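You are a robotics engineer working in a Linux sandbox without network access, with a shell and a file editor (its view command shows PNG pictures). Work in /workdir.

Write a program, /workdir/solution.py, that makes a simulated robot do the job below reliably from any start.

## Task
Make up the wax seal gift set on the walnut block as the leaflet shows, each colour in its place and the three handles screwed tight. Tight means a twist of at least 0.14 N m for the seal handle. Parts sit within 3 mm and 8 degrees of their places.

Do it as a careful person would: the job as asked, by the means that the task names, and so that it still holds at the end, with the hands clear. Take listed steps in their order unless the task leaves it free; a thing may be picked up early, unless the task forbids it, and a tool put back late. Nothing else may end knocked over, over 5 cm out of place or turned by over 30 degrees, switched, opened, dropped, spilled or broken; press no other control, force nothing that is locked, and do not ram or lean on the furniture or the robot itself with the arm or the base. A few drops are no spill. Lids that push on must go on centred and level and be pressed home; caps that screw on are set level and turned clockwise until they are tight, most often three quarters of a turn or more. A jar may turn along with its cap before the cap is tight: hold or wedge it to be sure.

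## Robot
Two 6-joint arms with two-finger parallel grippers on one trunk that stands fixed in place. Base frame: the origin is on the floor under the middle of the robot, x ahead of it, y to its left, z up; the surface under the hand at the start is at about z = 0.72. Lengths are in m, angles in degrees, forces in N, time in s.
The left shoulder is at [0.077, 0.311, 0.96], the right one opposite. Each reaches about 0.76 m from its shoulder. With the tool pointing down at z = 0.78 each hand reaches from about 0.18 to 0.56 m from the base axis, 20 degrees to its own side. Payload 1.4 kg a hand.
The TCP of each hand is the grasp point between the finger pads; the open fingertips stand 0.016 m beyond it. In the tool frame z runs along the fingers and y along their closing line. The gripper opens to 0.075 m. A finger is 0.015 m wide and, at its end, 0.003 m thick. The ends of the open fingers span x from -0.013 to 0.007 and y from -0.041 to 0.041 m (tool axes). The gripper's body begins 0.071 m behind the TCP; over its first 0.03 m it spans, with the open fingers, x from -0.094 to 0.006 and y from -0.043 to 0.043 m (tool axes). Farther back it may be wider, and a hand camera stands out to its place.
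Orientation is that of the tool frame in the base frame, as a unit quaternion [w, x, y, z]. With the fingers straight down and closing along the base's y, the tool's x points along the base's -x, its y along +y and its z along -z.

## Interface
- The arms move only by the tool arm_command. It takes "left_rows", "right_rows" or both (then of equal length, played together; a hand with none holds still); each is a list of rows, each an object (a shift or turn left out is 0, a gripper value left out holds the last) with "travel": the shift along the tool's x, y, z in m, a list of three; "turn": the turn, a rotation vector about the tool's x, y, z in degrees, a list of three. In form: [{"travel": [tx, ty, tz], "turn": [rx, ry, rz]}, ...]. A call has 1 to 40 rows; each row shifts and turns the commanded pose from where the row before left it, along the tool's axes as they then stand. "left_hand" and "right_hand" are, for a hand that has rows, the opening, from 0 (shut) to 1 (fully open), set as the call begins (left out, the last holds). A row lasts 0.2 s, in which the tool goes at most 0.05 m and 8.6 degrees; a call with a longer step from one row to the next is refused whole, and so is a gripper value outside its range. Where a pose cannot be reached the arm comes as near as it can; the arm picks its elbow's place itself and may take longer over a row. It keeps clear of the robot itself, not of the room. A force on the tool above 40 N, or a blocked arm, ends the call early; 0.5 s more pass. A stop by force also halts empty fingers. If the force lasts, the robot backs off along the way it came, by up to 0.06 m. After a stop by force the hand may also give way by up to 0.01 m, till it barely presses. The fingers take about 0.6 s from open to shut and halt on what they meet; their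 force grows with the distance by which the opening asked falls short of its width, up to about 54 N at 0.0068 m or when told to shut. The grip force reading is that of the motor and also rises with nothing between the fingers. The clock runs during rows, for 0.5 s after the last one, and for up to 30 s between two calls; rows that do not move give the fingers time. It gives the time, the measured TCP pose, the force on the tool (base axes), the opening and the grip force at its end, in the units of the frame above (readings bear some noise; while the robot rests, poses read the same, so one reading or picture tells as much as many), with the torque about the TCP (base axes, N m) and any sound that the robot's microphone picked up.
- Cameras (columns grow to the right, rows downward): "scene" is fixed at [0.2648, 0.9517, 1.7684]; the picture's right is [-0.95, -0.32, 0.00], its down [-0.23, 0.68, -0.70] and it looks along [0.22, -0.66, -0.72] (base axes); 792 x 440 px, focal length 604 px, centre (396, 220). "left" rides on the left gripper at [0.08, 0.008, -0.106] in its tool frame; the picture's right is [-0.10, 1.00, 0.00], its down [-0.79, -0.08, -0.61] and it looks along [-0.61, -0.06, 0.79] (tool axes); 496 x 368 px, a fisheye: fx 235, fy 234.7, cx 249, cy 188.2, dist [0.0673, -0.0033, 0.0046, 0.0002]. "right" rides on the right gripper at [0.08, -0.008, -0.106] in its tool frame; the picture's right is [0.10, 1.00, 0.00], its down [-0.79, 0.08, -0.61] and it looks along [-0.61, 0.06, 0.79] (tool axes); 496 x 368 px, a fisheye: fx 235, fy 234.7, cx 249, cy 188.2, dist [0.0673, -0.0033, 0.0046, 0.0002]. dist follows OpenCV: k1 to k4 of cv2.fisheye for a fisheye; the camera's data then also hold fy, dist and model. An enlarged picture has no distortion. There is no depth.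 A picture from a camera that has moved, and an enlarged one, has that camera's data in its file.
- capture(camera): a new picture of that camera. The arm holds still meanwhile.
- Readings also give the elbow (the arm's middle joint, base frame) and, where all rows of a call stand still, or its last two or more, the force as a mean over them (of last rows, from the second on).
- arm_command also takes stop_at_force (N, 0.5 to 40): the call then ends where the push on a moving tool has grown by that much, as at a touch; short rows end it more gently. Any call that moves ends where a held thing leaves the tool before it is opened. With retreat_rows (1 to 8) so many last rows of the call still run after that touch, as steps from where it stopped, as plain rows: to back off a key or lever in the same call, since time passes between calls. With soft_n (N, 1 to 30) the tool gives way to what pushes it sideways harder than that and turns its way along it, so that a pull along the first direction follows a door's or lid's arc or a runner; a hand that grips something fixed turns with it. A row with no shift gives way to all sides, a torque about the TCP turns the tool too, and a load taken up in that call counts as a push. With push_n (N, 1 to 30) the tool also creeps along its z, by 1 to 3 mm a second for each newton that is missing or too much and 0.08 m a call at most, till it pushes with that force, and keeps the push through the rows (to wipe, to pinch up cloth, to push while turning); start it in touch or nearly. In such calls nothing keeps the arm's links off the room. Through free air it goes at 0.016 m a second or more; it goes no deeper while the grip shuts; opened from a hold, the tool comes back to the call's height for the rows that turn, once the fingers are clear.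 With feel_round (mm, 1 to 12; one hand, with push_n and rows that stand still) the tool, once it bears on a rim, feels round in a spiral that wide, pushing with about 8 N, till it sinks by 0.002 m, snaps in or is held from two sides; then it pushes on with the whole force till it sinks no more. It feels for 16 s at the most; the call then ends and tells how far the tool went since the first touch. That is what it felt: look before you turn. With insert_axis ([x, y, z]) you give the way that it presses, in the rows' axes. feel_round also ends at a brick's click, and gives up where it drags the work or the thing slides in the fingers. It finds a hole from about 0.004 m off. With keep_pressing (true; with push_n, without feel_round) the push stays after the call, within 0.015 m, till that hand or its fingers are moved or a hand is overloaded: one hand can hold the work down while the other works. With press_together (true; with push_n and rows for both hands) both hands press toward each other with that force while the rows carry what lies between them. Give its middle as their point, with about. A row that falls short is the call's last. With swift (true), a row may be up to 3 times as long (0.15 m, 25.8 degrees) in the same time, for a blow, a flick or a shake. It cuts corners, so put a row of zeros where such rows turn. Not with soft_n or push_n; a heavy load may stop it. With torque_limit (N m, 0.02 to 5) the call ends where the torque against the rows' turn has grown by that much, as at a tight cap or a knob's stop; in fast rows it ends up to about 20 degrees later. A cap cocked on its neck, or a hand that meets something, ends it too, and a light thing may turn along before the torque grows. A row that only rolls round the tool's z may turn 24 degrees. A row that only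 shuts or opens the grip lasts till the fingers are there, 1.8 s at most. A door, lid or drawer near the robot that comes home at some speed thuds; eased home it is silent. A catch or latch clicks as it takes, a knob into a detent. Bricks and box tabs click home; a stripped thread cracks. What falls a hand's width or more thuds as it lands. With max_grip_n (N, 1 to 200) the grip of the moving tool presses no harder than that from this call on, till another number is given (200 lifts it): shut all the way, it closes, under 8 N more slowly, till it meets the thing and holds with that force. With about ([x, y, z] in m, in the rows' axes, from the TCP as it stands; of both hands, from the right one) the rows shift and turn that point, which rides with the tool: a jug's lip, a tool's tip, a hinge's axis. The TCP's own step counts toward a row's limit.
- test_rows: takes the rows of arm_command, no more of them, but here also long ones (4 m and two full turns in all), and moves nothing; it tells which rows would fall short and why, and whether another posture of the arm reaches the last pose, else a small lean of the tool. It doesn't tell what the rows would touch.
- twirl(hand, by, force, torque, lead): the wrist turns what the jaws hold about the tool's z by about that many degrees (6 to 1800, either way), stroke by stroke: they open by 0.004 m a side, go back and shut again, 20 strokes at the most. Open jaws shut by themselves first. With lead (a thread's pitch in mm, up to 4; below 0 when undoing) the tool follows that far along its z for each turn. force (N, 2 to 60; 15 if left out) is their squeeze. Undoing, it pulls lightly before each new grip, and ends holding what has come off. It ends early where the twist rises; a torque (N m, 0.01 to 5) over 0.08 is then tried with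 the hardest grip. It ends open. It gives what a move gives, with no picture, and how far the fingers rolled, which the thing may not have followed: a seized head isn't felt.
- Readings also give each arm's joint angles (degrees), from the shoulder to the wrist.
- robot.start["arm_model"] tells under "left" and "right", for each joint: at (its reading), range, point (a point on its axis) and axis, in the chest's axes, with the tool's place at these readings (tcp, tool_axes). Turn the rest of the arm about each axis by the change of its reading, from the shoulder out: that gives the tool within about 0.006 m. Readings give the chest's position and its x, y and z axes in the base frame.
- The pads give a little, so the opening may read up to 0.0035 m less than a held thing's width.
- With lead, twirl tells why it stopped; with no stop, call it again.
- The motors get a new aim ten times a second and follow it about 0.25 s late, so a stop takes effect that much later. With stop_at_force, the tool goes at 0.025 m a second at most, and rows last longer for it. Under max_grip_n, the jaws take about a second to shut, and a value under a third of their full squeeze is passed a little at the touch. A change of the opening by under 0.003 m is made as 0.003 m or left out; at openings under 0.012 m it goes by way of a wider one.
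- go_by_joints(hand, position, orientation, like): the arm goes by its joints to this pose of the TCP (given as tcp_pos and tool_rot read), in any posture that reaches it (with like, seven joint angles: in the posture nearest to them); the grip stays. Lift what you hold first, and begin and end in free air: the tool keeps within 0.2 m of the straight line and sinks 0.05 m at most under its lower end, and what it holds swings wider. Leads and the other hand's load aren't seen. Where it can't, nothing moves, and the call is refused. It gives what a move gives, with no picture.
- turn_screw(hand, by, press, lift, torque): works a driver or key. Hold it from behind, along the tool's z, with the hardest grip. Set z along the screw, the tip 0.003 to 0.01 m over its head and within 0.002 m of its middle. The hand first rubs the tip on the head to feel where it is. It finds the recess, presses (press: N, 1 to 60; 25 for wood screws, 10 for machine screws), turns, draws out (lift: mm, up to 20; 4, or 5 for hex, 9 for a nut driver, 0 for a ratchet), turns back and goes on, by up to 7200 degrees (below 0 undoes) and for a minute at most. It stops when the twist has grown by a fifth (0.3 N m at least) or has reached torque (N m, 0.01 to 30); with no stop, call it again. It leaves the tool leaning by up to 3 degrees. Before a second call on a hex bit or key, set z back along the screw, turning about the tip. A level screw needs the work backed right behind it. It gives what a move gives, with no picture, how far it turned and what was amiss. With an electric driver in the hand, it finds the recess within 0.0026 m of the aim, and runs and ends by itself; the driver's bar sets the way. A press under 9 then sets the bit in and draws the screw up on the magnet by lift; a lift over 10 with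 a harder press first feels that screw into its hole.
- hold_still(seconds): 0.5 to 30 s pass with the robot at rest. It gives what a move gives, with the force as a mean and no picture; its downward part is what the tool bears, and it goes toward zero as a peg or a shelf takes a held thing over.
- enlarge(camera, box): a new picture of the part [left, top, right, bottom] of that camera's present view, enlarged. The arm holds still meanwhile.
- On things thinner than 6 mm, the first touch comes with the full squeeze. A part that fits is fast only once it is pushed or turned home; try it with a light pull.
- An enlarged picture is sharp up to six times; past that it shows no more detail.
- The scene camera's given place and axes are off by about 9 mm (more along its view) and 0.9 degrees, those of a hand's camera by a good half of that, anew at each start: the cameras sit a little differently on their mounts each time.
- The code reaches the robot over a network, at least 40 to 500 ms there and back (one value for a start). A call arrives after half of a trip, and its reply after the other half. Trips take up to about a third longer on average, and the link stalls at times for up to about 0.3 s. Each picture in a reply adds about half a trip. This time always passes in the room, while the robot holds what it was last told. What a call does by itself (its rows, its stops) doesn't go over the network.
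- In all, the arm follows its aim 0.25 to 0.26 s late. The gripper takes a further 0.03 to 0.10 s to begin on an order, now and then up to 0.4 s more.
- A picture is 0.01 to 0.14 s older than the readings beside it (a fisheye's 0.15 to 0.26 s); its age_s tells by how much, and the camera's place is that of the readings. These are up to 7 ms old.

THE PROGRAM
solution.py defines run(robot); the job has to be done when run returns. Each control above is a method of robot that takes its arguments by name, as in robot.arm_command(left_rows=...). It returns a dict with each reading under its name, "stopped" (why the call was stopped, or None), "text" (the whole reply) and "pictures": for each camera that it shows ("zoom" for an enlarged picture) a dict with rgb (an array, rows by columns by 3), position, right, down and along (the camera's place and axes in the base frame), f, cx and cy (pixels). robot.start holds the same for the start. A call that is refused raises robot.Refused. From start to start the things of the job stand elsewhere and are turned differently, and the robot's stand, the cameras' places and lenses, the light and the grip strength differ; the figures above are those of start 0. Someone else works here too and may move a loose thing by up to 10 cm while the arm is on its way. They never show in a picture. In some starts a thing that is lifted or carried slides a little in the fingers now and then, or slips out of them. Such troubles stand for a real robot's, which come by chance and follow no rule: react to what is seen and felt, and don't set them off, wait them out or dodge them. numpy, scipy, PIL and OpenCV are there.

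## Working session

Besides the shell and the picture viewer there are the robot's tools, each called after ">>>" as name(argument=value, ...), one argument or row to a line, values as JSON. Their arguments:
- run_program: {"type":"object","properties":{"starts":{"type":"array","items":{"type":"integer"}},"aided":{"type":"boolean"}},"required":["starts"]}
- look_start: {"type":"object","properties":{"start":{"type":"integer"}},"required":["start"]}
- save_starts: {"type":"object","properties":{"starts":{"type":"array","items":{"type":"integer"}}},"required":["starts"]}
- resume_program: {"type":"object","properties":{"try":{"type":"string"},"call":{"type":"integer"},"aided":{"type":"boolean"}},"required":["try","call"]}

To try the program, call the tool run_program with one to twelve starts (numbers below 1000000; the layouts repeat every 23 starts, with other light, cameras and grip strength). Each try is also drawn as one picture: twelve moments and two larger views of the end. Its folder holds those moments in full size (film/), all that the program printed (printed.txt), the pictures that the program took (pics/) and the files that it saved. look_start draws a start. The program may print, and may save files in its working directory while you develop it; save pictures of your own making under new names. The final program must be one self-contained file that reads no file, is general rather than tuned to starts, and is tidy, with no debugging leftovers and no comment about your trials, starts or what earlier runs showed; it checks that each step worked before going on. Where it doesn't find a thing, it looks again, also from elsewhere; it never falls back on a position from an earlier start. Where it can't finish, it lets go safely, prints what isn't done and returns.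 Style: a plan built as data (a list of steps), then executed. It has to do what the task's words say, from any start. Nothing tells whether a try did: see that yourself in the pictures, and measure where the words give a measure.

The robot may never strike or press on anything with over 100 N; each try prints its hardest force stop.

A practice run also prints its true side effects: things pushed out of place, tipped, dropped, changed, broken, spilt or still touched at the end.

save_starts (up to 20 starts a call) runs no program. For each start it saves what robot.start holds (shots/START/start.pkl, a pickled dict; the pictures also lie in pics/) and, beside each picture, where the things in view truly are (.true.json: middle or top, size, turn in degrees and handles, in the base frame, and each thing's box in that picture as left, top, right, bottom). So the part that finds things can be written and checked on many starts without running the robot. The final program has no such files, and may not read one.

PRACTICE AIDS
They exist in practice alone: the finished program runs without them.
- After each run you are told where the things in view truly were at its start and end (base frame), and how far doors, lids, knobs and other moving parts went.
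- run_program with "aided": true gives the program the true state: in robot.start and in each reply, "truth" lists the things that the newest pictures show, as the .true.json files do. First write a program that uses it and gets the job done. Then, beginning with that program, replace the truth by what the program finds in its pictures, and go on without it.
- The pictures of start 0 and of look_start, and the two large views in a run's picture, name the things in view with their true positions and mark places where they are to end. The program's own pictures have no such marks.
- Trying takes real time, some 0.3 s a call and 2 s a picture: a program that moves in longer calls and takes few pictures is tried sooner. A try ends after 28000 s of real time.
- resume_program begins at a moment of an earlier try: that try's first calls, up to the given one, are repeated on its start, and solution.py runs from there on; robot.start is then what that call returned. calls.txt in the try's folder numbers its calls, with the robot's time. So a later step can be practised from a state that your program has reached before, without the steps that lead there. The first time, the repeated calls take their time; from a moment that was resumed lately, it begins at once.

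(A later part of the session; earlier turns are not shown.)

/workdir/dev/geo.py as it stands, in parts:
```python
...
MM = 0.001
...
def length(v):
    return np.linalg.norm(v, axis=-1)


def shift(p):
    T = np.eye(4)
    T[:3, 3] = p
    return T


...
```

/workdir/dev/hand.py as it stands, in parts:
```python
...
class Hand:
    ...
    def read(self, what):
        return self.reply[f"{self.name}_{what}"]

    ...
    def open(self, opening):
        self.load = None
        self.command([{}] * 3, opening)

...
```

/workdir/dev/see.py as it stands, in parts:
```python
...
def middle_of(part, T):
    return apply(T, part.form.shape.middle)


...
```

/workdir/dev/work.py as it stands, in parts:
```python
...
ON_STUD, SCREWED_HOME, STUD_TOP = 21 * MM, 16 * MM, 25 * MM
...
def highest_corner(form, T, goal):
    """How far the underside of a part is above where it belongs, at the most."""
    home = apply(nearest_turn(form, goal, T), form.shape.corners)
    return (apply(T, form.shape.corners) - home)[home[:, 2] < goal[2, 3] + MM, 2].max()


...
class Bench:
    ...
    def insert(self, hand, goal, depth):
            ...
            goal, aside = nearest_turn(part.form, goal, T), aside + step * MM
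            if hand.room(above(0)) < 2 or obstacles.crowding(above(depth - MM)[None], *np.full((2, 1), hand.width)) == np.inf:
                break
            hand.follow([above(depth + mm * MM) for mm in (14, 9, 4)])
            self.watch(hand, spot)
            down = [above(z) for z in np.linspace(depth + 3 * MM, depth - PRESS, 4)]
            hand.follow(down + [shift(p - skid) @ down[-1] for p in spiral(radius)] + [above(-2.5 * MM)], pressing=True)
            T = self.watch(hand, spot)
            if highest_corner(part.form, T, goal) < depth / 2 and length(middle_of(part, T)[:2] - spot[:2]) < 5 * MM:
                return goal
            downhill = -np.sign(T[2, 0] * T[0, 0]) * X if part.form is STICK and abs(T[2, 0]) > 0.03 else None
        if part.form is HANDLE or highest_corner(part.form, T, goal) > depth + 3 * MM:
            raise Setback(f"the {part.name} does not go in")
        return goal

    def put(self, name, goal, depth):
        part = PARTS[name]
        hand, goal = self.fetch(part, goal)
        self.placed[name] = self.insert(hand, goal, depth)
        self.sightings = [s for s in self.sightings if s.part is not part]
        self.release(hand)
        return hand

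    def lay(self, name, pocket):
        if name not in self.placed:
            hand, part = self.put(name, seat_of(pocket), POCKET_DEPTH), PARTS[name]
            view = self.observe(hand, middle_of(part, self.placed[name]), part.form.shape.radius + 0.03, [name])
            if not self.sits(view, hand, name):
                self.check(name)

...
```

```bash
cd /workdir/dev && cat hand.py plan.py
```

```text
# ---------------------------------------------------------------- the robot

SIDE = {"left": 1.0, "right": -1.0}
JOINT_RANGE = np.array([[-140, 140], [-88, 118], [16, 175], [-88, 88], [-88, 88], [-118, 118]], float)
UPPER_ARM, FOREARM, ELBOW_KINK, BENT_ELBOW = 0.264, 0.2523, 13.77, 45
WRIST = np.array([-0.044, 0, -0.1663])
PADS = np.array([-2, 0, 7]) * MM
FULL_OPENING, PAD_GIVE = 0.075, 0.033 * MM


def finger_solids(side):
    """A finger whose pad lies at y = 0, from sections (z, x from, x to, y from, y to)."""
    sections = [(16, -4.3, 5, 0, 2), (14, -6.8, 6.5, 0, 2.7), (-12, -29, 6.5, 0, 7.5), (-53, -80, 6.5, 3.8, 25)]
    corners = [[(x, side * y, z) for x in (a, b) for y in (c, d)] for z, a, b, c, d in sections]
    return [Solid(np.concatenate(part) * MM) for part in (corners[:3], corners[2:])]


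FINGERS = {side: Shape(*finger_solids(side)) for side in (-1, 1)}
PALM = Shape(box((-90, -43, -101), (8, 43, -62)))
BODY = Shape(*PALM.solids, box((55, -28, -135), (106, 28, -92)), prism(polygon(8, 30) - (44, 0), -330, -101))


def tool_pose(p, heading=0.0, lean=0.0):
    """Fingers down, turned to a heading and leaning out along it, with the camera behind."""
    return shift(p) @ turn(Z * heading) @ turn(Y * (180 - lean))


def hub(name):
    return np.array([0.06, 0.3 * SIDE[name], 0.96])


def joint_angles(name, T):
    x, z = T[..., :3, 0], T[..., :3, 2]
    wrist = T[..., :3, 3] + T[..., :3, :3] @ WRIST - hub(name)
    outward = unit(wrist * [1, 1, 0])
    pitch = np.arctan2((z * outward).sum(-1), z[..., 2]) % (2 * np.pi)
    out = (wrist * outward).sum(-1) - 0.02 - 0.074 * np.sin(pitch)
    up = wrist[..., 2] - 0.074 * np.cos(pitch)
    upper, fore = UPPER_ARM, FOREARM
    cosine = (out ** 2 + up ** 2 - upper ** 2 - fore ** 2) / (2 * upper * fore)
    bend = np.arccos(np.clip(cosine, -1, 1))
    shoulder = np.arctan2(out, up) - np.arctan2(fore * np.sin(bend), upper + fore * np.cos(bend))
    elbow = bend + np.radians(ELBOW_KINK)
    level = np.cos(pitch)[..., None] * outward - np.sin(pitch)[..., None] * Z
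    return np.degrees(np.stack([
        np.arctan2(wrist[..., 1], wrist[..., 0]), shoulder, elbow - np.maximum(cosine - 1, 0), pitch - shoulder - elbow,
        np.arcsin(np.clip((z * np.cross(Z, outward)).sum(-1), -1, 1)),
        np.arctan2((np.cross(level, x) * z).sum(-1), (level * x).sum(-1))], -1))


def pose_at(name, angles):
    base, shoulder, elbow, wrist, side, roll = angles
    arm = shift(hub(name)) @ turn(Z * base) @ shift(0.02 * X) @ turn(Y * shoulder)
    arm = arm @ shift(UPPER_ARM * Z) @ turn(Y * (elbow - ELBOW_KINK)) @ shift(FOREARM * Z) @ turn(Y * (wrist + ELBOW_KINK))
    return arm @ shift(0.074 * Z) @ turn(-X * side) @ turn(Z * roll) @ shift(-WRIST)


def bent(name, T, by):
    """Where a tool pose goes when the joints turn on by some degrees."""
    angles = joint_angles(name, T)
    return pose_at(name, angles + by) @ inv(pose_at(name, angles)) @ T


def blend(A, B, part):
    rotation, travel = offset(A, B)
    return nudged(A, rotation * part, travel * part)


def between(A, B, step=0.04, degrees=7.5):
    rotation, travel = offset(A, B)
    count = int(max(1, np.ceil(length(travel) / step), np.ceil(length(rotation) / degrees)))
    return [blend(A, B, (i + 1) / count) for i in range(count)]


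def paced(name, chain, pace):
    """The rows, call by call, that go along a chain of poses with a gentle start and end.

    No joint turns faster than the pace, and the elbow the slower the straighter it is."""
    angles = joint_angles(name, np.array(chain))
    angles[:, 2] = 100 * np.log(np.maximum(angles[:, 2] - ELBOW_KINK, 8))
    turns = abs(np.diff(angles, axis=0)).max(1).clip(0, 60)
    clock, ramp = np.r_[0, np.cumsum(np.maximum(1, turns / pace))], int(min(turns.max(), pace) / 2.5)
    calls = int(np.ceil(clock[-1] / (40 - ramp)))
    ticks = np.arange(int(np.ceil(clock[-1] / calls)) + ramp) + 1
    progress = np.r_[0, np.cumsum(np.tile(np.minimum(ticks, ticks[::-1]).clip(0, ramp + 1), calls))]
    places = np.interp(progress / progress[-1] * clock[-1], clock, range(len(chain)))
    poses = np.array([blend(chain[int(at)], chain[int(np.ceil(at))], at % 1) for at in places])
    rows = [{"travel": S[:3, 3].tolist(), "turn": turn_of(S).tolist()} for S in inv(poses[:-1]) @ poses[1:]]
    return [rows[i:i + len(ticks)] for i in range(0, len(rows), len(ticks))]


class Setback(Exception):
    """A step has not worked."""


Load = namedtuple("Load", "part hold width")


class Hand:
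    """One arm with its camera.

    Its poses are true ones in the block's frame. They follow from the readings by where the robot stands (base),
    what the joints' readings lack (bias) and what the last picture showed beyond that (error)."""

    def __init__(self, robot, name):
        self.robot, self.name, self.reply = robot, name, robot.start
        self.lens = robot.start["pictures"][name]
        self.base, self.bias, self.error = np.eye(4), np.zeros(6), np.zeros((2, 3))
        self.doubt, self.anchors = np.diag([30.0, 30, 30, 5, 3, 3, 3, 3, 3]) ** 2, []
        self.aim, self.load, self.parked = self.reading, None, False
        axes = np.array([self.lens[k] for k in ("right", "down", "along")]).T
        self.mount = inv(self.reading) @ frame(Rotation.from_matrix(axes).as_matrix(), self.lens["position"])

    def read(self, what):
        return self.reply[f"{self.name}_{what}"]

    @property
    def reading(self):
        return frame(Rotation.from_quat(np.roll(self.read("tool_rot"), -1)).as_matrix(), self.read("tcp_pos"))

    @property
    def pose(self):
        return nudged(self.reckoned(), *self.error)

    @property
    def width(self):
        return self.read("width")

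    @property
    def holding(self):
        return self.load is not None and self.width > 3 * MM

    def reckoned(self, more=0):
        return self.base @ bent(self.name, self.reading, self.bias + more)

    def as_read(self, T):
        return bent(self.name, inv(self.base) @ nudged(T, *-self.error), -self.bias)

    def correct(self, tool, vagueness=0, anchor=True):
        """Takes a pose for the true one, as far as it is neither vague nor unlikely.

        An anchor in a new posture also improves base and bias, by a Kalman step."""
        def gap(A, B):
            rotation, travel = offset(A, B)
            return np.r_[travel / MM, rotation]

        reckoned, angles = self.reckoned(), joint_angles(self.name, self.reading)
        H = np.c_[np.eye(6)[:, :3], np.transpose([gap(reckoned, self.reckoned(more)) for more in np.eye(6)])]
        expected = H @ self.doubt @ H.T + np.diag([1.5] * 3 + [0.45] * 3) ** 2
        weights, surprise = inv(expected + vagueness), gap(reckoned, tool)
        if np.any(vagueness) and surprise @ weights @ surprise > 25:
            return
        change = expected @ weights @ gap(self.pose, tool)
        tool, at_ease = nudged(self.pose, change[3:], change[:3] * MM), length(offset(self.reading, self.aim)[1]) < 4 * MM
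        if anchor and at_ease and all(abs(angles - other).max() > 8 for other in self.anchors):
            gain = self.doubt @ H.T @ weights
            step = gain @ surprise
            self.base, self.bias = shift(step[:3] * MM) @ self.base, self.bias + step[3:]
            self.doubt = self.doubt - gain @ H @ self.doubt
            self.anchors.append(angles)
        self.error = np.array(offset(self.reckoned(), tool))

    def outward(self, point):
        """The level way from the shoulder to a point."""
        return (point - apply(self.base, hub(self.name))) * [1, 1, 0]

    def angles(self, T):
        return joint_angles(self.name, inv(self.base) @ T) - self.bias

    def room(self, T):
        """Degrees left to the nearest joint's end or to the robot's body, or mm to the full reach; below zero it is out of reach."""
        angles = self.angles(T)
        inward, bend = -SIDE[self.name] * angles[..., 0], angles[..., 2] - ELBOW_KINK
        body = np.minimum(70 - inward, 170 - angles[..., 2] - np.maximum(inward, 12))
        joints = np.minimum(angles - JOINT_RANGE[:, 0], JOINT_RANGE[:, 1] - angles).min(-1)
        return np.min([joints, body, 0.0157 * bend * abs(bend) + 2], 0)

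    def gripper(self):
        return [(FINGERS[s], self.pose @ shift(s * Y * self.width / 2)) for s in (-1, 1)] + [(PALM, self.pose)]

    def carried(self):
        return [(self.load.part.form.shape, self.pose @ inv(self.load.hold))] if self.load else []

    def command(self, rows, opening=None, **options):
        if opening is not None:
            options[f"{self.name}_hand"] = float(np.clip(opening / FULL_OPENING, 0, 1))
        self.parked, self.reply = False, self.robot.arm_command(**{f"{self.name}_rows": rows}, **options)
        if self.reply["stopped"]:
            self.aim = self.reading
        if self.load and abs(self.width - self.load.width) > 5 * MM:
            self.load = self.load._replace(width=self.width)
            raise Setback(f"the {self.load.part.name} has slipped")
        if self.reply["stopped"] and "stop_at_force" not in options:
            raise Setback(f"the {self.name} arm was stopped: {self.reply['stopped']}")

    def settle(self):
        for _ in range(5):
            before = self.reading
            self.command([{}])
            if alike(self.reading, before, 0.4, 0.25):
                return

    def follow(self, poses, pace=10, pressing=False, **options):
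        """Leads the tool through poses. In free air, a part of what it then lags behind its aim is made up for."""
        chain = [self.aim]
        for T in poses if len(poses) else [self.pose]:
            chain += between(chain[-1], self.as_read(T), 0.047, 8.2)
        calls, self.aim = paced(self.name, chain, pace), chain[-1]
        for rows in calls:
            self.command(rows, **options)
            if self.reply["stopped"]:
                break
        self.settle()
        if not pressing:
            rotation, travel = offset(self.reading, self.aim)
            self.aim = nudged(self.reading, (0.7 * rotation).clip(-0.6, 0.6), (0.7 * travel).clip(-2 * MM, 2 * MM))

    def move(self, T, step=0.02, **options):
        self.follow(between(self.pose, T, step), **options)

    def shut(self, force):
        self.command([{}] * 3, 0, max_grip_n=force)

    def open(self, opening):
        self.load = None
        self.command([{}] * 3, opening)

    def arc(self, *vias):
        """Poses from here through some others with the joints turning evenly, within their ranges and the elbow bent."""
        angles, path = self.angles(np.array([self.pose, *vias])), []
        on_way = angles[1:-1]
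        on_way[:, 2] = np.maximum(on_way[:, 2], ELBOW_KINK)
        on_way[:, 1:4] += np.outer(np.maximum(BENT_ELBOW - on_way[:, 2], 0), [-0.5, 1, -0.5])
        on_way[:] = on_way.clip(JOINT_RANGE[:, 0] + 5, JOINT_RANGE[:, 1] - 5)
        for first, last in zip(angles, angles[1:]):
            count, excess = 1, 1
            while excess >= 1 and abs(last - first).max() > 0.1:
                count = int(np.ceil(count * excess * 1.01))
                poses = [self.base @ pose_at(self.name, q + self.bias) for q in np.linspace(first, last, count)]
                excess = max(max(length(r) / 8, length(p) / 0.045) for r, p in map(offset, poses, poses[1:]))
                path += poses[1:] * int(excess < 1)
        return path

    def vantages(self, point, distance, aside=0):
        """Poses that show a point above the fingertips, with costs that favour near and steep views."""
        found = []
        for factor, above, lean in product((1, 1.2, 1.45, 1.75), (21, 31), range(-10, 50, 5)):
            T = tool_pose([0, 0, 0], bearing(self.outward(point)) + aside, lean)
            sight = T @ self.mount @ turn(X * above) @ shift(Z * distance * factor)
            T = shift(point - sight[:3, 3]) @ T
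            if self.room(T) > 20:
                found.append((factor / abs(sight[2, 2]) ** 1.5 + 0.03 * above, T))
        return sorted(found, key=lambda f: f[0])

    def look(self, point, radius):
        """An enlarged picture of what lies round a point."""
        local = apply(inv(self.pose @ self.mount), point)
        off_axis = min(np.arctan2(length(local[:2]), local[2]), 1.0)
        bent = off_axis * np.polyval(np.r_[self.lens["dist"][::-1], 1], off_axis ** 2)
        pixel = unit(local[:2]) * bent * self.lens["f"] + [self.lens["cx"], self.lens["cy"]]
        half = np.clip(np.arctan2(radius, length(local)) * self.lens["f"], 40, 110)
        middle = np.clip(pixel, half, np.array(self.lens["rgb"].shape[1::-1]) - half)
        return self.enlarge(np.r_[middle - half, middle + half])

    def enlarge(self, window):
        picture = self.robot.enlarge(camera=self.name, box=[int(v) for v in window])["pictures"]["zoom"]
        return View(picture, self.pose @ self.mount)

    def calibrate(self):
        """Finds how the camera sits on its mount from where the open fingertips show."""
        view, tool = self.enlarge([149, 130, 349, 330]), self.pose
        dark = np.clip((np.percentile(view.tone[..., 0], 85) - 0.35 - view.tone[..., 0]) / 0.4, 0, 1)
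        fingers = Shape(*[Solid(s.corners + side * Y * self.width / 2) for side in FINGERS for s in FINGERS[side].solids])
        roots = [(Shape(box((-90, -80, -101), (8, 80, -35))), tool)]
        T, score = max((fit(view, fingers, tool @ shift(np.array([x, y, 0]) * MM), 0.2, 6, roots, dark, 14, tool, np.zeros(3))
                        for x, y in product(range(-10, 11, 5), repeat=2)), key=lambda f: f[1])
        if score > 0.35:
            self.mount = inv(T @ shift(0.9 * MM * Z)) @ view.pose
        return score > 0.35


# ---------------------------------------------------------------- planning

MARGINS = (0, 1, 3, 7, 14)
NARROW_GAP = 3 * MM
HOVER = 45 * MM
SET_DOWN, MAKESHIFT, RAKING = 4.0, 3.0, 14.0


def gripper_points():
    """Points on the gripper, their margins' grades, and how far each moves along y with the opening and the grip."""
    rows = []
    for shape, side in ((FINGERS[-1], -0.5), (FINGERS[1], 0.5), (BODY, 0)):
        grade = 1 + (shape.surface[:, 2] < 4 * MM) + (shape.surface[:, 2] < -25 * MM)
        cells = np.round(shape.surface / np.array([0, 3.5, 7, 18])[grade, None] / MM)
        for i in np.unique(np.c_[cells, grade], axis=0, return_index=True)[1]:
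            rows += [(*shape.surface[i], grade[i], side, 0)] + [(*shape.surface[i], 1, 0, side)] * int(grade[i] == 1)
    return np.array(rows)


GRIPPER = gripper_points()


class Obstacles:
    """The things on the table, each layer with a wider margin round them."""

    def __init__(self, things):
        self.relief = Relief(things, GROUND.heights)
        self.layers = np.array([self.relief.widened(mm).heights + mm * MM for mm in MARGINS])

    def touches(self, points, layer, allowed=0.0):
        return (points[..., 2] + allowed < self.layers[(layer, *self.relief.cells(points))]).any(-1)

    def crowding(self, T, opening, width):
        """A cost for tool poses: 0 with ample room, more as the gripper nears things, infinite where it meets them."""
        points = GRIPPER[:, :3] + Y * (np.outer(opening, GRIPPER[:, 4]) + np.outer(width, GRIPPER[:, 5]))[..., None]
        points = points @ T[:, :3, :3].transpose(0, 2, 1) + T[:, None, :3, 3]
        grade = GRIPPER[:, 3].astype(int)
        near_leaflet = (points[..., 0] - 0.4 * (points[..., 2] - TABLE) - 0.15).max(1).clip(0, 0.1)
        yielding = np.outer((opening - width) * T[:, 2, 1], -GRIPPER[:, 4]).clip(0, 5 * MM)
        return np.where(self.touches(points, 0, 0.5 * MM + yielding), np.inf,
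                        3 * self.touches(points, grade) + 0.7 * self.touches(points, grade + 1) + 10 * near_leaflet)

    def effort(self, hand, poses, opening, width):
        """A cost for tool poses that also counts how hard they are to reach."""
        T = poses.reshape(-1, 4, 4)
        opening, width = (np.broadcast_to(v, poses.shape[:-2]).ravel() for v in (opening, width))
        cost = np.full(len(T), np.inf)
        open_to = np.flatnonzero((T[:, 2, :3] @ BODY.corners.T).min(1) + T[:, 2, 3] > TABLE)
        room = np.minimum(hand.room(T[open_to]) - 8 * abs(T[open_to, 2, 1]), hand.room(hovering(T[open_to], HOVER)) + 3)
        open_to, room = open_to[room > 7], room[room > 7]
        cost[open_to] = np.interp(room, [7, 12, 20, 45], [4, 2, 0.6, 0])
        across = -SIDE[hand.name] * apply(inv(hand.base), T[:, :3, 3])[:, 1]
        cost += np.interp(across, [0.05, 0.15, 0.25], [0, 1, 30])
        cost += np.interp(abs(T[:, 2, 1]), [0, 0.25, 0.5, 0.7, 0.8, 0.95], [0, 0.1, 0.9, 2.9, 8, 25])
        for i in np.array_split(open_to, len(open_to) // 500 + 1):
            cost[i] += self.crowding(T[i], opening[i], width[i])
        return cost.reshape(poses.shape[:-2])

    def risk(self, hand, path, opening):
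        """A cost for leading the gripper and its load along a path."""
        points = GRIPPER[:, :3] + Y * (opening * GRIPPER[:, 4:5] + hand.width * GRIPPER[:, 5:6])
        if hand.load:
            points = np.r_[points, apply(inv(hand.load.hold), hand.load.part.form.shape.surface)]
        poses = np.array([hand.pose] + [T for A, B in zip([hand.pose] + path, path) for T in between(A, B, 0.01, 3)])
        points = points @ poses[:, :3, :3].transpose(0, 2, 1) + poses[:, None, :3, 3]
        return (10 * self.touches(points, 2) + self.touches(points, 4, -15 * MM)).sum() + 0.05 * len(poses)

    def risk_at(self, T, opening):
        return self.touches(apply(T, GRIPPER[:, :3] + Y * opening * GRIPPER[:, 4:].sum(1, keepdims=True)), 4, -15 * MM)

    def is_free(self, spot, radius):
        low, high = (self.relief.cells(spot + d) for d in (-radius, radius))
        return self.relief.heights[low[0]:high[0], low[1]:high[1]].max() < TABLE + MM


def hovering(T, height):
    """Tool poses drawn back upward, without moving toward either finger."""
    closing, back = T[..., :3, 1], T.copy()
    back[..., :3, 3] += height * unit(Z - closing * closing[..., 2:])
    return back


def remote(hands, point):
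    return min(length(hand.outward(point)) for hand in hands) > 0.64


@cache
def grips(form):
    """The tool's poses on a part: the ways to hold it, and the ways to take it that lead to them."""
    holds, takes, finger = [], [], FINGERS[1].surface
    for pinch in form.pinches:
        for lean in pinch.angles:
            local = tool_pose([0, 0, 0], 0, lean) @ shift(-PADS if pinch.depth is None else np.array([-0.5, 0, -12.5]) * MM)
            if pinch.depth is not None:
                x, _, z = apply(local, finger).T
                local = shift(-Z * (z[abs(x) < 13 * MM].min() + pinch.depth * MM)) @ local
            width, cost = pinch.width * MM, pinch.cost + (pinch.depth is not None) * ((lean - 15) / 75) ** 2
            ways = [(0, pinch.gap * MM, 0), (0, NARROW_GAP, 0.8)]
            ways += [(side * skew, NARROW_GAP + skew / 8 * MM, skew / 8) for side in (-1, 1) for skew in pinch.skews]
            for skew, gap, extra in ways:
                askew = turn(X * skew, -Z * (pinch.depth or 0) * MM / 2)
                takes.append((pinch.place @ askew @ local, width + 2 * gap, cost + extra, len(holds)))
            holds.append((pinch.place @ local, width, cost))
    return [np.array(column) for column in zip(*holds)], [np.array(column) for column in zip(*takes)]


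Take = namedtuple("Take", "hand grip hold opening width cost makeshift")
Rake = namedtuple("Rake", "hand grip path opening cost")


class Route:
    """How a part gets to its goal: straight, or by being set down on the table and taken anew."""

    def __init__(self, form, goal, hands, obstacles=None):
        self.form, self.goal, self.hands, self.obstacles = form, goal, hands, obstacles
        (self.holds, self.widths, self.hold_costs), self.takes = grips(form)

    def placing(self, hand, poses, holds, widths):
        """The cost of each hold on the part at each pose, for each of its turns."""
        tools = self.form.turns[:, None] @ holds
        costs = [self.obstacles.effort(hand, T @ tools, widths + 2 * NARROW_GAP, widths) for T in poses.reshape(-1, 4, 4)]
        return np.reshape(costs, poses.shape[:-2] + tools.shape[:2])

    def arriving(self, hand, holds, widths, height=0):
        """The same at the goal. There a poor view counts too, and so does a stretched arm, which is hard to aim."""
        tools = self.goal @ self.form.turns[:, None] @ holds
        poor_view = np.interp(angle((tools @ hand.mount)[..., :3, 3] - self.goal[:3, 3], Z), *self.form.views)
        angles = hand.angles(tools)
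        stretched = np.interp(angles[..., 2] - 0.15 * abs(angles[..., 4]), [32, 48], [6, 0])
        return self.placing(hand, shift(height * Z) @ self.goal, holds, widths) + poor_view + stretched

    @cached_property
    def stops(self):
        """Poses in which to let go over free spots of the table; the first of each row is where the part settles."""
        form, stops = self.form, []
        for y in (-0.28, -0.14, 0, 0.14, 0.28):
            spots = [apply(self.hands[0].base, [x, y + aside, 0]) for x in (0.36, 0.32, 0.28) for aside in (0, 0.04, -0.04)]
            spot = next((s for s in spots if self.obstacles.is_free(s, form.shape.radius + 0.025)), None)
            for up, yaw in product(form.rests[:form.stable] if spot is not None else [], range(0, 360, 20)):
                T = attitude(form, up, yaw, spot)
                if all(form.apart(T, row[0]) > 5 or length(T[:2, 3] - row[0][:2, 3]) > 0.1 for row in stops[-36:]):
                    row = [T @ turn(tip * (up is form.rests[0]), form.shape.middle) for tip in [0 * X] + form.tips]
                    stops.append([shift(Z * (TABLE + (3 if i else 0.5) * MM - apply(P, form.shape.corners)[:, 2].min())) @ P
                                  for i, P in enumerate(row)])
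        return np.array(stops).reshape(-1, 1 + len(form.tips), 4, 4)

    def letting_go(self, hand, holds, widths):
        tipped = (np.arange(self.stops.shape[1]) > 0)[:, None, None]
        return self.placing(hand, self.stops, holds, widths) + tipped + SET_DOWN

    @cached_property
    def direct(self):
        return {hand: np.where(self.hold_costs < MAKESHIFT, self.arriving(hand, self.holds, self.widths).min(0), np.inf)
                for hand in self.hands}

    @cached_property
    def onward(self):
        """The cost that remains from each hold, and from each stop."""
        letting = {hand: self.letting_go(hand, self.holds, self.widths).min(2) for hand in self.hands}
        from_hold = dict(self.direct)
        for _ in range(3):
            from_stop = np.min([(letting[hand][:, 0] - SET_DOWN + self.hold_costs + from_hold[hand]).min(1)
                                for hand in self.hands], 0)
            for hand in self.hands:
                by_stop = (letting[hand].min(1) + from_stop[:, None]).min(0, initial=np.inf)
                from_hold[hand] = np.minimum(self.direct[hand], by_stop)
        return from_hold, from_stop

    def take(self, T, surcharge):
        """The best way to take the part where it lies, or to rake it first. surcharge adds to the cost of a hand's poses."""
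        poses, openings, costs, hold = self.takes
        on_part = self.form.turns[:, None] @ poses
        taking = {hand: self.obstacles.effort(hand, T @ on_part, openings, self.widths[hold]) + costs
                  + surcharge(hand, T @ on_part) for hand in self.hands}

        def best(remaining):
            hand = min(self.hands, key=lambda h: (taking[h] + remaining[h][hold]).min())
            total = taking[hand] + remaining[hand][hold]
            k, i = np.unravel_index(total.argmin(), total.shape)
            return total[k, i], Take(hand, on_part[k, i], self.form.turns[k] @ self.holds[hold[i]], openings[i],
                                     self.widths[hold[i]], taking[hand][k, i], self.hold_costs[hold[i]] >= MAKESHIFT)

        total, take = best(self.direct)
        if total > SET_DOWN + 1.5:
            total, take = best(self.onward[0])
        take = take if total < np.inf else take._replace(cost=np.inf)
        if total == np.inf or remote(self.hands, apply(T, self.form.shape.middle)):
            return min(take, self.rake(T, surcharge), key=lambda way: way.cost)
        return take

    def rake(self, T, surcharge):
        """The best way to lay shut fingers flat over the crest of a far part and roll it nearer."""
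        surface, relief = apply(T, self.form.shape.surface), Relief([(self.form.shape, T)])
        crest = surface[surface[:, 2] > surface[:, 2].max() - 2 * MM].mean(0)
        overlaps, fingers, rakes = np.arange(-4, 27, 3) * MM, np.r_[FINGERS[-1].surface, FINGERS[1].surface], []
        for hand, aside, lean, roll in product(self.hands, range(-12, 13, 4), (56, 62, 68, 72), (-90, 90)):
            out = hand.outward(crest)
            flat = tool_pose(crest, bearing(out) + aside, lean) @ turn(Z * roll) @ shift(-16 * MM * Z)
            poses = np.array([shift(unit(out) * overlap) @ flat for overlap in overlaps])
            poses[:, 2, 3] -= [relief.gap(apply(P, fingers)).min() + 8 * MM for P in poses]
            blocked = self.obstacles.touches(surface - unit(out) * (overlaps - overlaps[0])[:, None, None], 4, (MARGINS[4] + 3) * MM)
            costs = RAKING + np.interp(hand.room(poses), [2.5, 15], [1.5, 0], left=np.inf) - overlaps / (6 * MM) + 6 * blocked
            costs += self.obstacles.crowding(poses, *np.zeros((2, len(poses)))) / 2 + abs(unit(out) @ T[:3, 2])
            k = 2 + costs[2:].argmin()
            path = [inv(T) @ shift(unit(out) * (overlaps[i] - overlaps[k])) @ poses[i] for i in range(k, -1, -1)]
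            rakes.append(Rake(hand, path[0], path, 0, costs[k] + surcharge(hand, poses[k])))
        return min(rakes, key=lambda r: r.cost)

    def put(self, hand, hold, width, makeshift):
        """Where to bring the part as it is held: a pose or None, and whether that is the goal, which a makeshift hold rules out."""
        holds, widths = hold[None], np.array([width])
        at_goal = self.arriving(hand, holds, widths, 3 * MM)[:, 0] + (np.inf if makeshift else 0)
        best = at_goal.min(), self.goal @ self.form.turns[at_goal.argmin()], True
        if best[0] > SET_DOWN + 1 and len(self.stops):
            total = self.letting_go(hand, holds, widths)[..., 0] + self.onward[1].clip(0, 50)[:, None, None]
            stop, tip, k = np.unravel_index(total.argmin(), total.shape)
            best = min(best, (total.min(), self.stops[stop, tip] @ self.form.turns[k], False), key=lambda b: b[0])
        return best[1] if best[0] < np.inf else None, best[2]
```

```bash
cd /workdir/dev && cat c98.py; ls /workdir; ls /workdir/runs 2>/dev/null | tail; cat build.py
```

```text
from ov import *
import sys,re
rows=[]
for run in sys.argv[1:]:
  for d in sorted(glob.glob('/workdir/runs/%03d_start*'%int(run))):
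    L=pickle.load(open(d+'/log.pkl','rb')); V={v['call']:v for v in L['views']}; k=0
    B=[t for v in L['views'] for t in v['truth'] or [] if 'walnut' in t['name']]
    for l in open(d+'/trace.txt'):
        if ' put True' in l: k=0
        if ' pressed ' in l: n=[float(x) for x in re.findall(r'-?\d+\.?\d*',l.split('pressed')[1])]
        if ' corner ' in l:
            c=int(l.split()[0]); v=V[c]; name=v['load'][0]
            if 'handle' not in name: continue
            seat=v['placed'][SEALS[name]]; o=np.array(B[0]['centre'])+[0,0,.01]
            t=min([t for t in v['truth'] if 'handle' in t['name']],key=lambda t:length(t['centre']-o-seat[:3,3]-.058*Z))
            fits=[(T,q) for nm,T,q in v['items']]; P=v['pose']@inv(v['mount']); out=unit(P[:3,2]*[1,1,0]); T=fits[-1][0]
            corner=float(l.split()[-1])
            ch=min(fits,key=lambda f:abs(highest_corner(HANDLE,f[0],seat@shift(Z*ON_STUD))*1000-corner))[0]
            e=(ch[:3,3]-seat[:3,3])*1000
            rows.append((round((t['centre'][2]-o[2])*1000-37.5-14.2,1),d.split('/')[-1],c,k,corner,round(fits[0][0][2,3]*1000-14.2,1),round(e@out,1),round(e@np.cross(Z,out),1),round(angle(ch[:3,2],Z),1),n[2],round(fits[0][1]-fits[1][1],2) if len(fits)>1 else 0)); k+=1
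pickle.dump(rows,open('/tmp/h.pkl','wb'))
print(np.unique([round(r[0]) for r in rows],return_counts=True))
for r in sorted(rows):
    if (r[0]<2 and r[4]>1.5) or (r[0]>=2 and r[4]<3.9) or (r[0]>=2 and np.hypot(r[6],r[7])<2) or (r[0]<2 and np.hypot(r[6],r[7])>2): print(*r)
dev
pics
runs
shots
solution.py
start0
044_start104
044_start113
044_start130
044_start131
044_start147
044_start160
044_start170
044_start22
044_start45
044_start93
"""build.py [final | steps=0,1,5 | resume=RUN,START,STEP]"""
import sys,glob,pickle,base64
A=dict(a.split('=') if '=' in a else (a,1) for a in sys.argv[1:])
s=''.join(open(f'/workdir/dev/{f}.py').read() for f in 'geo vis things hand see plan work job'.split())
if 'final' not in A:
    R=''
    if 'resume' in A:
        run,start,step=map(int,A['resume'].split(',')); d=glob.glob(f'/workdir/runs/{run:03d}_start{start}')[0]
        m=[m for m in pickle.load(open(d+'/log.pkl','rb'))['marks'] if m['step']==step][0]; R=base64.b64encode(pickle.dumps(m)).decode(); print(d.split('/')[-1],'call',m['call'])
    s+='\nLIMIT=%s'%A.get('limit',4)+'\nRESUME=%r\nSTEPS=%r\n'%(R,[int(x) for x in A['steps'].split(',')] if 'steps' in A else None)+open('/workdir/dev/tr.py').read()
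if 'exp' in A: s+=open('/workdir/dev/%s.py'%A['exp']).read()
open('/workdir/solution.py','w').write(s); compile(s,'s','exec')
```

```bash
cd /workdir/dev && OMP_NUM_THREADS=1 python3 c98.py 44
```

```text
(array([0, 1, 3, 4, 5, 6, 7]), array([40,  1,  3,  8,  1,  6,  4]))
0.3 044_start104 444 2 1.6 0.9 -2.7 -0.2 3.6 3.2 0.01
0.3 044_start104 622 1 1.7 1.5 -1.0 0.1 0.6 3.9 0.01
0.3 044_start113 549 1 2.4 3.0 -1.5 -0.1 0.5 4.5 0.03
0.3 044_start113 555 2 2.1 2.1 -1.2 0.0 0.3 4.6 -0.01
0.3 044_start113 561 3 2.5 2.3 -1.6 0.5 1.7 4.3 -0.01
0.3 044_start113 574 5 2.1 1.8 -0.9 -0.0 2.4 3.1 0.14
0.3 044_start130 372 0 1.3 1.0 -2.1 -0.3 1.8 2.9 0.0
0.3 044_start160 436 1 1.1 0.4 -2.5 -0.6 2.8 2.0 0.02
0.3 044_start22 401 0 1.4 0.8 -2.4 -0.2 3.0 3.2 0.01
0.3 044_start93 363 2 1.0 0.5 -2.1 -0.2 2.1 2.5 0.0
0.3 044_start93 545 0 2.5 1.3 -0.9 -0.1 1.0 4.3 0.01
0.3 044_start93 551 1 2.5 1.1 -0.6 -0.1 0.9 4.7 0.01
0.3 044_start93 557 2 2.4 1.2 -0.6 -0.1 0.4 4.5 0.03
0.3 044_start93 563 3 2.7 1.6 -1.0 -0.1 0.8 4.9 0.0
0.3 044_start93 569 4 3.0 1.1 -0.7 -0.1 1.1 4.8 0.06
0.3 044_start93 575 5 2.5 0.6 -0.8 -0.2 0.1 5.4 0.06
1.3 044_start113 543 0 3.6 4.2 -1.1 -0.4 0.7 5.1 0.03
3.3 044_start113 825 0 4.4 4.0 1.2 -0.8 2.8 5.5 -0.0
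4.3 044_start104 616 0 5.3 5.4 1.4 -0.3 1.0 6.1 -0.0
4.3 044_start113 621 1 5.4 5.1 0.5 -0.1 2.8 5.9 0.01
5.3 044_start113 614 0 5.8 5.2 -0.0 -0.1 4.1 6.1 -0.0
6.3 044_start93 627 2 7.2 6.7 0.7 0.1 4.3 7.4 0.01
6.3 044_start93 645 5 7.1 6.6 0.6 0.2 5.0 7.4 0.01
6.3 044_start93 684 0 7.7 6.7 0.1 -0.1 5.8 7.5 0.02
6.3 044_start93 690 1 7.0 6.3 0.1 -0.0 3.7 7.5 0.03
```

```bash
cd /workdir/dev && python3 - <<'E'
s=open('work.py').read()
a="""            if highest_corner(part.form, T, goal) < depth / 2 and length(middle_of(part, T)[:2] - spot[:2]) < 5 * MM:
                return goal
"""
b="""            is_low = highest_corner(part.form, T, goal) < max(depth / 2, 3.2 * MM * bool(radius))
            if is_low and length(middle_of(part, T)[:2] - spot[:2]) < 5 * MM:
                return goal
"""
assert a in s; s=s.replace(a,b)
a="""        if name not in self.placed:
            self.put(name, self.placed[die] @ shift(Z * ON_STUD), STUD_TOP - ON_STUD)
"""
b="""        if name not in self.placed:
            self.upset.add(die)
            self.put(name, self.placed[die] @ shift(Z * ON_STUD), STUD_TOP - ON_STUD)
            self.upset.remove(die)
"""
assert a in s; s=s.replace(a,b)
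open('work.py','w').write(s)
E
cat tr.py | head -120; cat sm.sh
```

```text
# ---- development tracing
import pickle, time, base64, traceback
np.set_printoptions(precision=1, suppress=True, linewidth=250)
_T = dict(calls=0, t=0, truth=None, views=[], marks=[], f=open("trace.txt", "w", buffering=1), t0=time.process_time())
def note(*a): print("%3d %4.0f" % (_T["calls"], _T["t"]), *a, file=_T["f"])
def _p(T): return "%s r%s" % (T[:3, 3] * 1000, turn_of(T))
class Recorder:
    def __init__(s, robot):
        s.robot, s.start, s.Refused = robot, robot.start, robot.Refused
        if RESUME:
            s.start = s.hold_still(seconds=.5)
            s.start["pictures"] = {n: s.capture(camera=n)["pictures"][n] for n in SIDE}
    def __getattr__(s, k):
        def call(**a):
            r = getattr(s.robot, k)(**a); _T["calls"] += 1; _T["t"] = r.get("time_s", _T["t"])
            if "truth" in r: _T["truth"] = [t for t in r["truth"] if "size" in t]
            if k == "arm_command":
                h = "left" if "left_rows" in a else "right"; F = np.array(r[h + "_contact_force"])
                odd = [l for l in r["text"].split("\n") if ":" not in l[:26] or any(w in l.lower() for w in ("sound", "hear", "short", "reach"))]
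                odd = [l for l in odd if l.strip() and "joints allow" not in l]
                if r["stopped"] or odd or length(F) > 12: note("  !", h, "F", F, r["stopped"] or "", " | ".join(odd)[:260])
            return r
        return call
def _wrap(cls, name, after=None, before=None):
    f = getattr(cls, name)
    def g(self, *a, **k):
        b = before(self, *a, **k) if before else None
        r = f(self, *a, **k)
        if after: after(r, b, self, *a, **k)
        return r
    setattr(cls, name, g)
def _view(v, b, h, window):
    v.rec = dict(call=_T["calls"], hand=h.name, window=list(window), pose=v.pose, f=v.f, centre=v.centre, items=[], truth=_T["truth"], reading=h.reading, base=h.base, bias=h.bias, mount=h.mount, width=h.width, joints=h.read("joint angles"), error=h.error, load=h.load and (h.load.part.name, h.load.hold))
    _T["views"].append(v.rec)
_wrap(Hand, "enlarge", _view)
_wrap(Hand, "calibrate", lambda r, b, h: note("calibrate", h.name, r, _p(inv(b) @ h.mount)), lambda h: h.mount)
_localise, _fit = localise, fit
def fit(*a, **k):
    r = _fit(*a, **k); _T["q"] = max(_T.get("q", 0), r[1]); return r
def localise(view, tool, point, placed, blockers):
    _T["q"] = 0; T, shown = _localise(view, tool, point, placed, blockers); r, p = offset(tool, T)
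    if _T["q"]: note("   loc q%.2f shown%.2f" % (_T["q"], shown), r, p * 1000)
    view.rec["loc"], view.rec["shown"], view.rec["blockers"], view.rec["point"] = _T["q"], shown, len(blockers), point
    view.rec["placed"] = dict(_T["bench"].placed)
    if shown: view.rec["pose"] = T @ view.rec["mount"]
    return T, shown
_wrap(Bench, "__init__", lambda r, b, s, robot: _T.update(bench=s))
_orient = orient
def orient(view, tool, *a):
    _T["q"] = 0; r = _orient(view, tool, *a); _T["oriented"] = r and (_T["q"], tool); return r
def _observed(v, b, s, h, *a, **k):
    v.rec["pose"] = v.pose
    if _T.get("oriented"): note("   board q%.2f" % _T["oriented"][0], offset(_T["oriented"][1], h.pose)[0], offset(_T["oriented"][1], h.pose)[1] * 1000)
    _T["oriented"] = None
_wrap(Bench, "observe", _observed)
def _learnt(r, b, h, tool, *a, **k):
    if len(h.anchors) > b[0]: note("   anchor", h.name, len(h.anchors), "innov", b[1][0], b[1][1] * 1000, "bias", h.bias, "base", inv(h.base)[:3, 3] * 1000)
_wrap(Hand, "correct", _learnt, lambda h, tool, *a, **k: (len(h.anchors), offset(h.reckoned(), tool)))
_detect = detect
def detect(view, *a):
    S = _detect(view, *a); view.rec["items"] += [(s.part.name, s.pose, s.score) for s in S]
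    note("   see", "; ".join("%s %.2f %s t%.0f" % (s.part.name[:9], s.score, (middle_of(s.part, s.pose) * 1000).round().astype(int), angle(s.pose[:3, 2], Z)) + (" " + _near(s.part, s.pose)) * bool(s.distance < .3 and s.score > .4) for s in S))
    return S
_refit, _astray = refit, astray
def refit(view, part, T, *a, **k):
    r = _refit(view, part, T, *a, **k)
    view.rec["items"].append((part.name, *r)); d = offset(T @ shift(part.form.shape.middle), r[0] @ shift(part.form.shape.middle))
    note("   fit", part.name, "q%.2f" % r[1], "at", r[0][:3, 3] * 1000, "t%.1f" % angle(r[0][:3, 2], Z), "moved", d[0], d[1] * 1000, _near(part, r[0]))
    return r
_inf = in_fingers
def in_fingers(view, part, *a, **k):
    r = _inf(view, part, *a, **k)
    if r[0] is not view.rec["items"][-1][1]: view.rec["items"].append((part.name, *r)); note("   fit", part.name, "q%.2f" % r[1], "at", r[0][:3, 3] * 1000, "t%.1f" % angle(r[0][:3, 2], Z), "chosen", _near(part, r[0]))
    return r
def astray(*a):
    r = _T["astray"] = _astray(*a); return r
def _near(part, T):
    if not _T["truth"]: return ""
    B = [t for v in _T["views"] for t in v["truth"] or [] if "walnut" in t["name"]]
    if not B: return ""
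    o = np.array(B[0]["centre"]) + [0, 0, .01]; c = middle_of(part, T)
    t = min([t for t in _T["truth"] if part.name.split()[-1] in t["name"]], key=lambda t: length(t["centre"] - o - c), default=None)
    return "" if t is None else "TRUE%s t%s" % (((t["centre"] - o - c) * 1000).round().astype(int), t["tilt"])
def _take(k, b, R, T, sur):
    G = T @ k.grip
    if isinstance(k, Rake): return note(" RAKE", k.hand.name, "cost %.1f n%d lean%.0f room%.0f" % (k.cost, len(k.path), angle(G[:3, 2], -Z), k.hand.room(G)), "at", middle_of(PARTS["pink handle"], T) * 1000)
    note(" take", k.hand.name, "MAKESHIFT" * int(k.makeshift), "cost %.1f w%.0f open%.0f lean%.0f roll%.0f skew%.0f room%.0f" % (k.cost, k.width * 1000, k.opening * 1000, angle(G[:3, 2], -Z), angle(G[:3, 1], Z) - 90, length(offset(k.grip, k.hold)[0]), k.hand.room(G)))
_wrap(Route, "take", _take)
_wrap(Bench, "draw_near", lambda r, *a: note(" DRAWN"))
_wrap(Route, "put", lambda r, *a, **k: note(" put", r[1], r[0] is not None and _p(r[0])))
_wrap(Hand, "shut", lambda r, b, h, f: note("  shut w%.1f g%s" % (h.width * 1000, h.read("finger_force")), "F", h.read("contact_force")))
_wrap(Bench, "sits", lambda r, b, s, v, h, n, *a: note(" sits", n, r, "%.1f" % (_T.get("astray", 0) * 1000)))
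_wrap(Bench, "stroke", lambda r, b, s, n, d: note(" stroke", r[0].name, len(r[1]) * 6, "lean%.0f" % angle(r[1][0][:3, 2], -Z)))
_wrap(Bench, "examine", lambda r, b, s, h, n, d: note("  gap %.1f" % ((s.placed[n][2, 3] - s.placed[d][2, 3] - SCREWED_HOME) * 1000), "err", h.error[1] * 1000, "F", h.read("contact_force"), "M", h.read("wrist_torque")))
def _settled(r, b, h):
    d = length(h.reading[:3, 3] - b[0][:3, 3]) * 1000; _T.setdefault("settles", []).append((_T["calls"] - b[1], d))
    if _T["calls"] - b[1] > 2 or d > 3: note("   settle", h.name, _T["calls"] - b[1], "%.1f" % d, np.array(h.read("joint angles")).round().astype(int))
_wrap(Hand, "settle", _settled, lambda h: (h.reading, _T["calls"]))
_wrap(Hand, "follow", lambda r, b, h, poses, *a, **k: k.get("pressing") and note("  pressed", offset(poses[-1], h.pose)[1] * 1000, offset(poses[-1], h.pose)[0], "F", h.read("contact_force"), "M", h.read("wrist_torque"), "w%.1f" % (h.width * 1000)))
_wrap(Hand, "follow", lambda r, b, h, poses, *a, **k: h.load and len(poses) == 3 and not k and note("  lag", offset(poses[-1], h.pose)[1] * 1000))
_hc = highest_corner
def highest_corner(*a):
    r = _hc(*a); note("  corner %.1f" % (r * 1000)); return r
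import sys
_wrap(Bench, "recover", None, lambda s: note("RECOVER", "" if isinstance(sys.exc_info()[1], Setback) else "CRASH " + traceback.format_exc()))
_init = Setback.__init__
def _said(s, *a):
    note("SETBACK", *a); _init(s, *a); _T["setbacks"] = _T.get("setbacks", 0) + 1
    if _T["setbacks"] > LIMIT: raise _Enough
class _Enough(BaseException): pass
Setback.__init__ = _said
def _state(b):
    return dict(hands=[dict(mount=h.mount, base=h.base, error=h.error, bias=h.bias, doubt=h.doubt, aim=h.aim, anchors=list(h.anchors), parked=h.parked) for h in b.hands], sightings=[(s.part.name, s.pose, s.score, s.distance) for s in b.sightings], placed=dict(b.placed))
_attempt = attempt
def attempt(bench, step, *a, **k):
    i = PLAN.index(step)
    if RESUME:
        S = pickle.loads(base64.b64decode(RESUME))
#!/bin/bash
# one line per start: steps, | = goal put, S = set down, c = insertion try, X = setback, t = stroke
for d in /workdir/runs/$(printf %03d $1)_start*; do echo -n "${d##*start}> "; awk '/STEP/{if(n!="")printf "%s:%s ", n, c; n=$4; c=""} /put True/{c=c"|"} /put False/{c=c"S"} /corner/{c=c"c"} /SETBACK/{c=c"X"} / stroke /{c=c"T"} /shut w2[4-7].* g[3-9][0-9]\.|shut w2[4-7].* g[4-9]/{k++} /END/{e=$0} END{printf "%s:%s [%s]\n", n, c, e}' $d/trace.txt | sed -E 's/\b[0-9]+: //g'; done
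```

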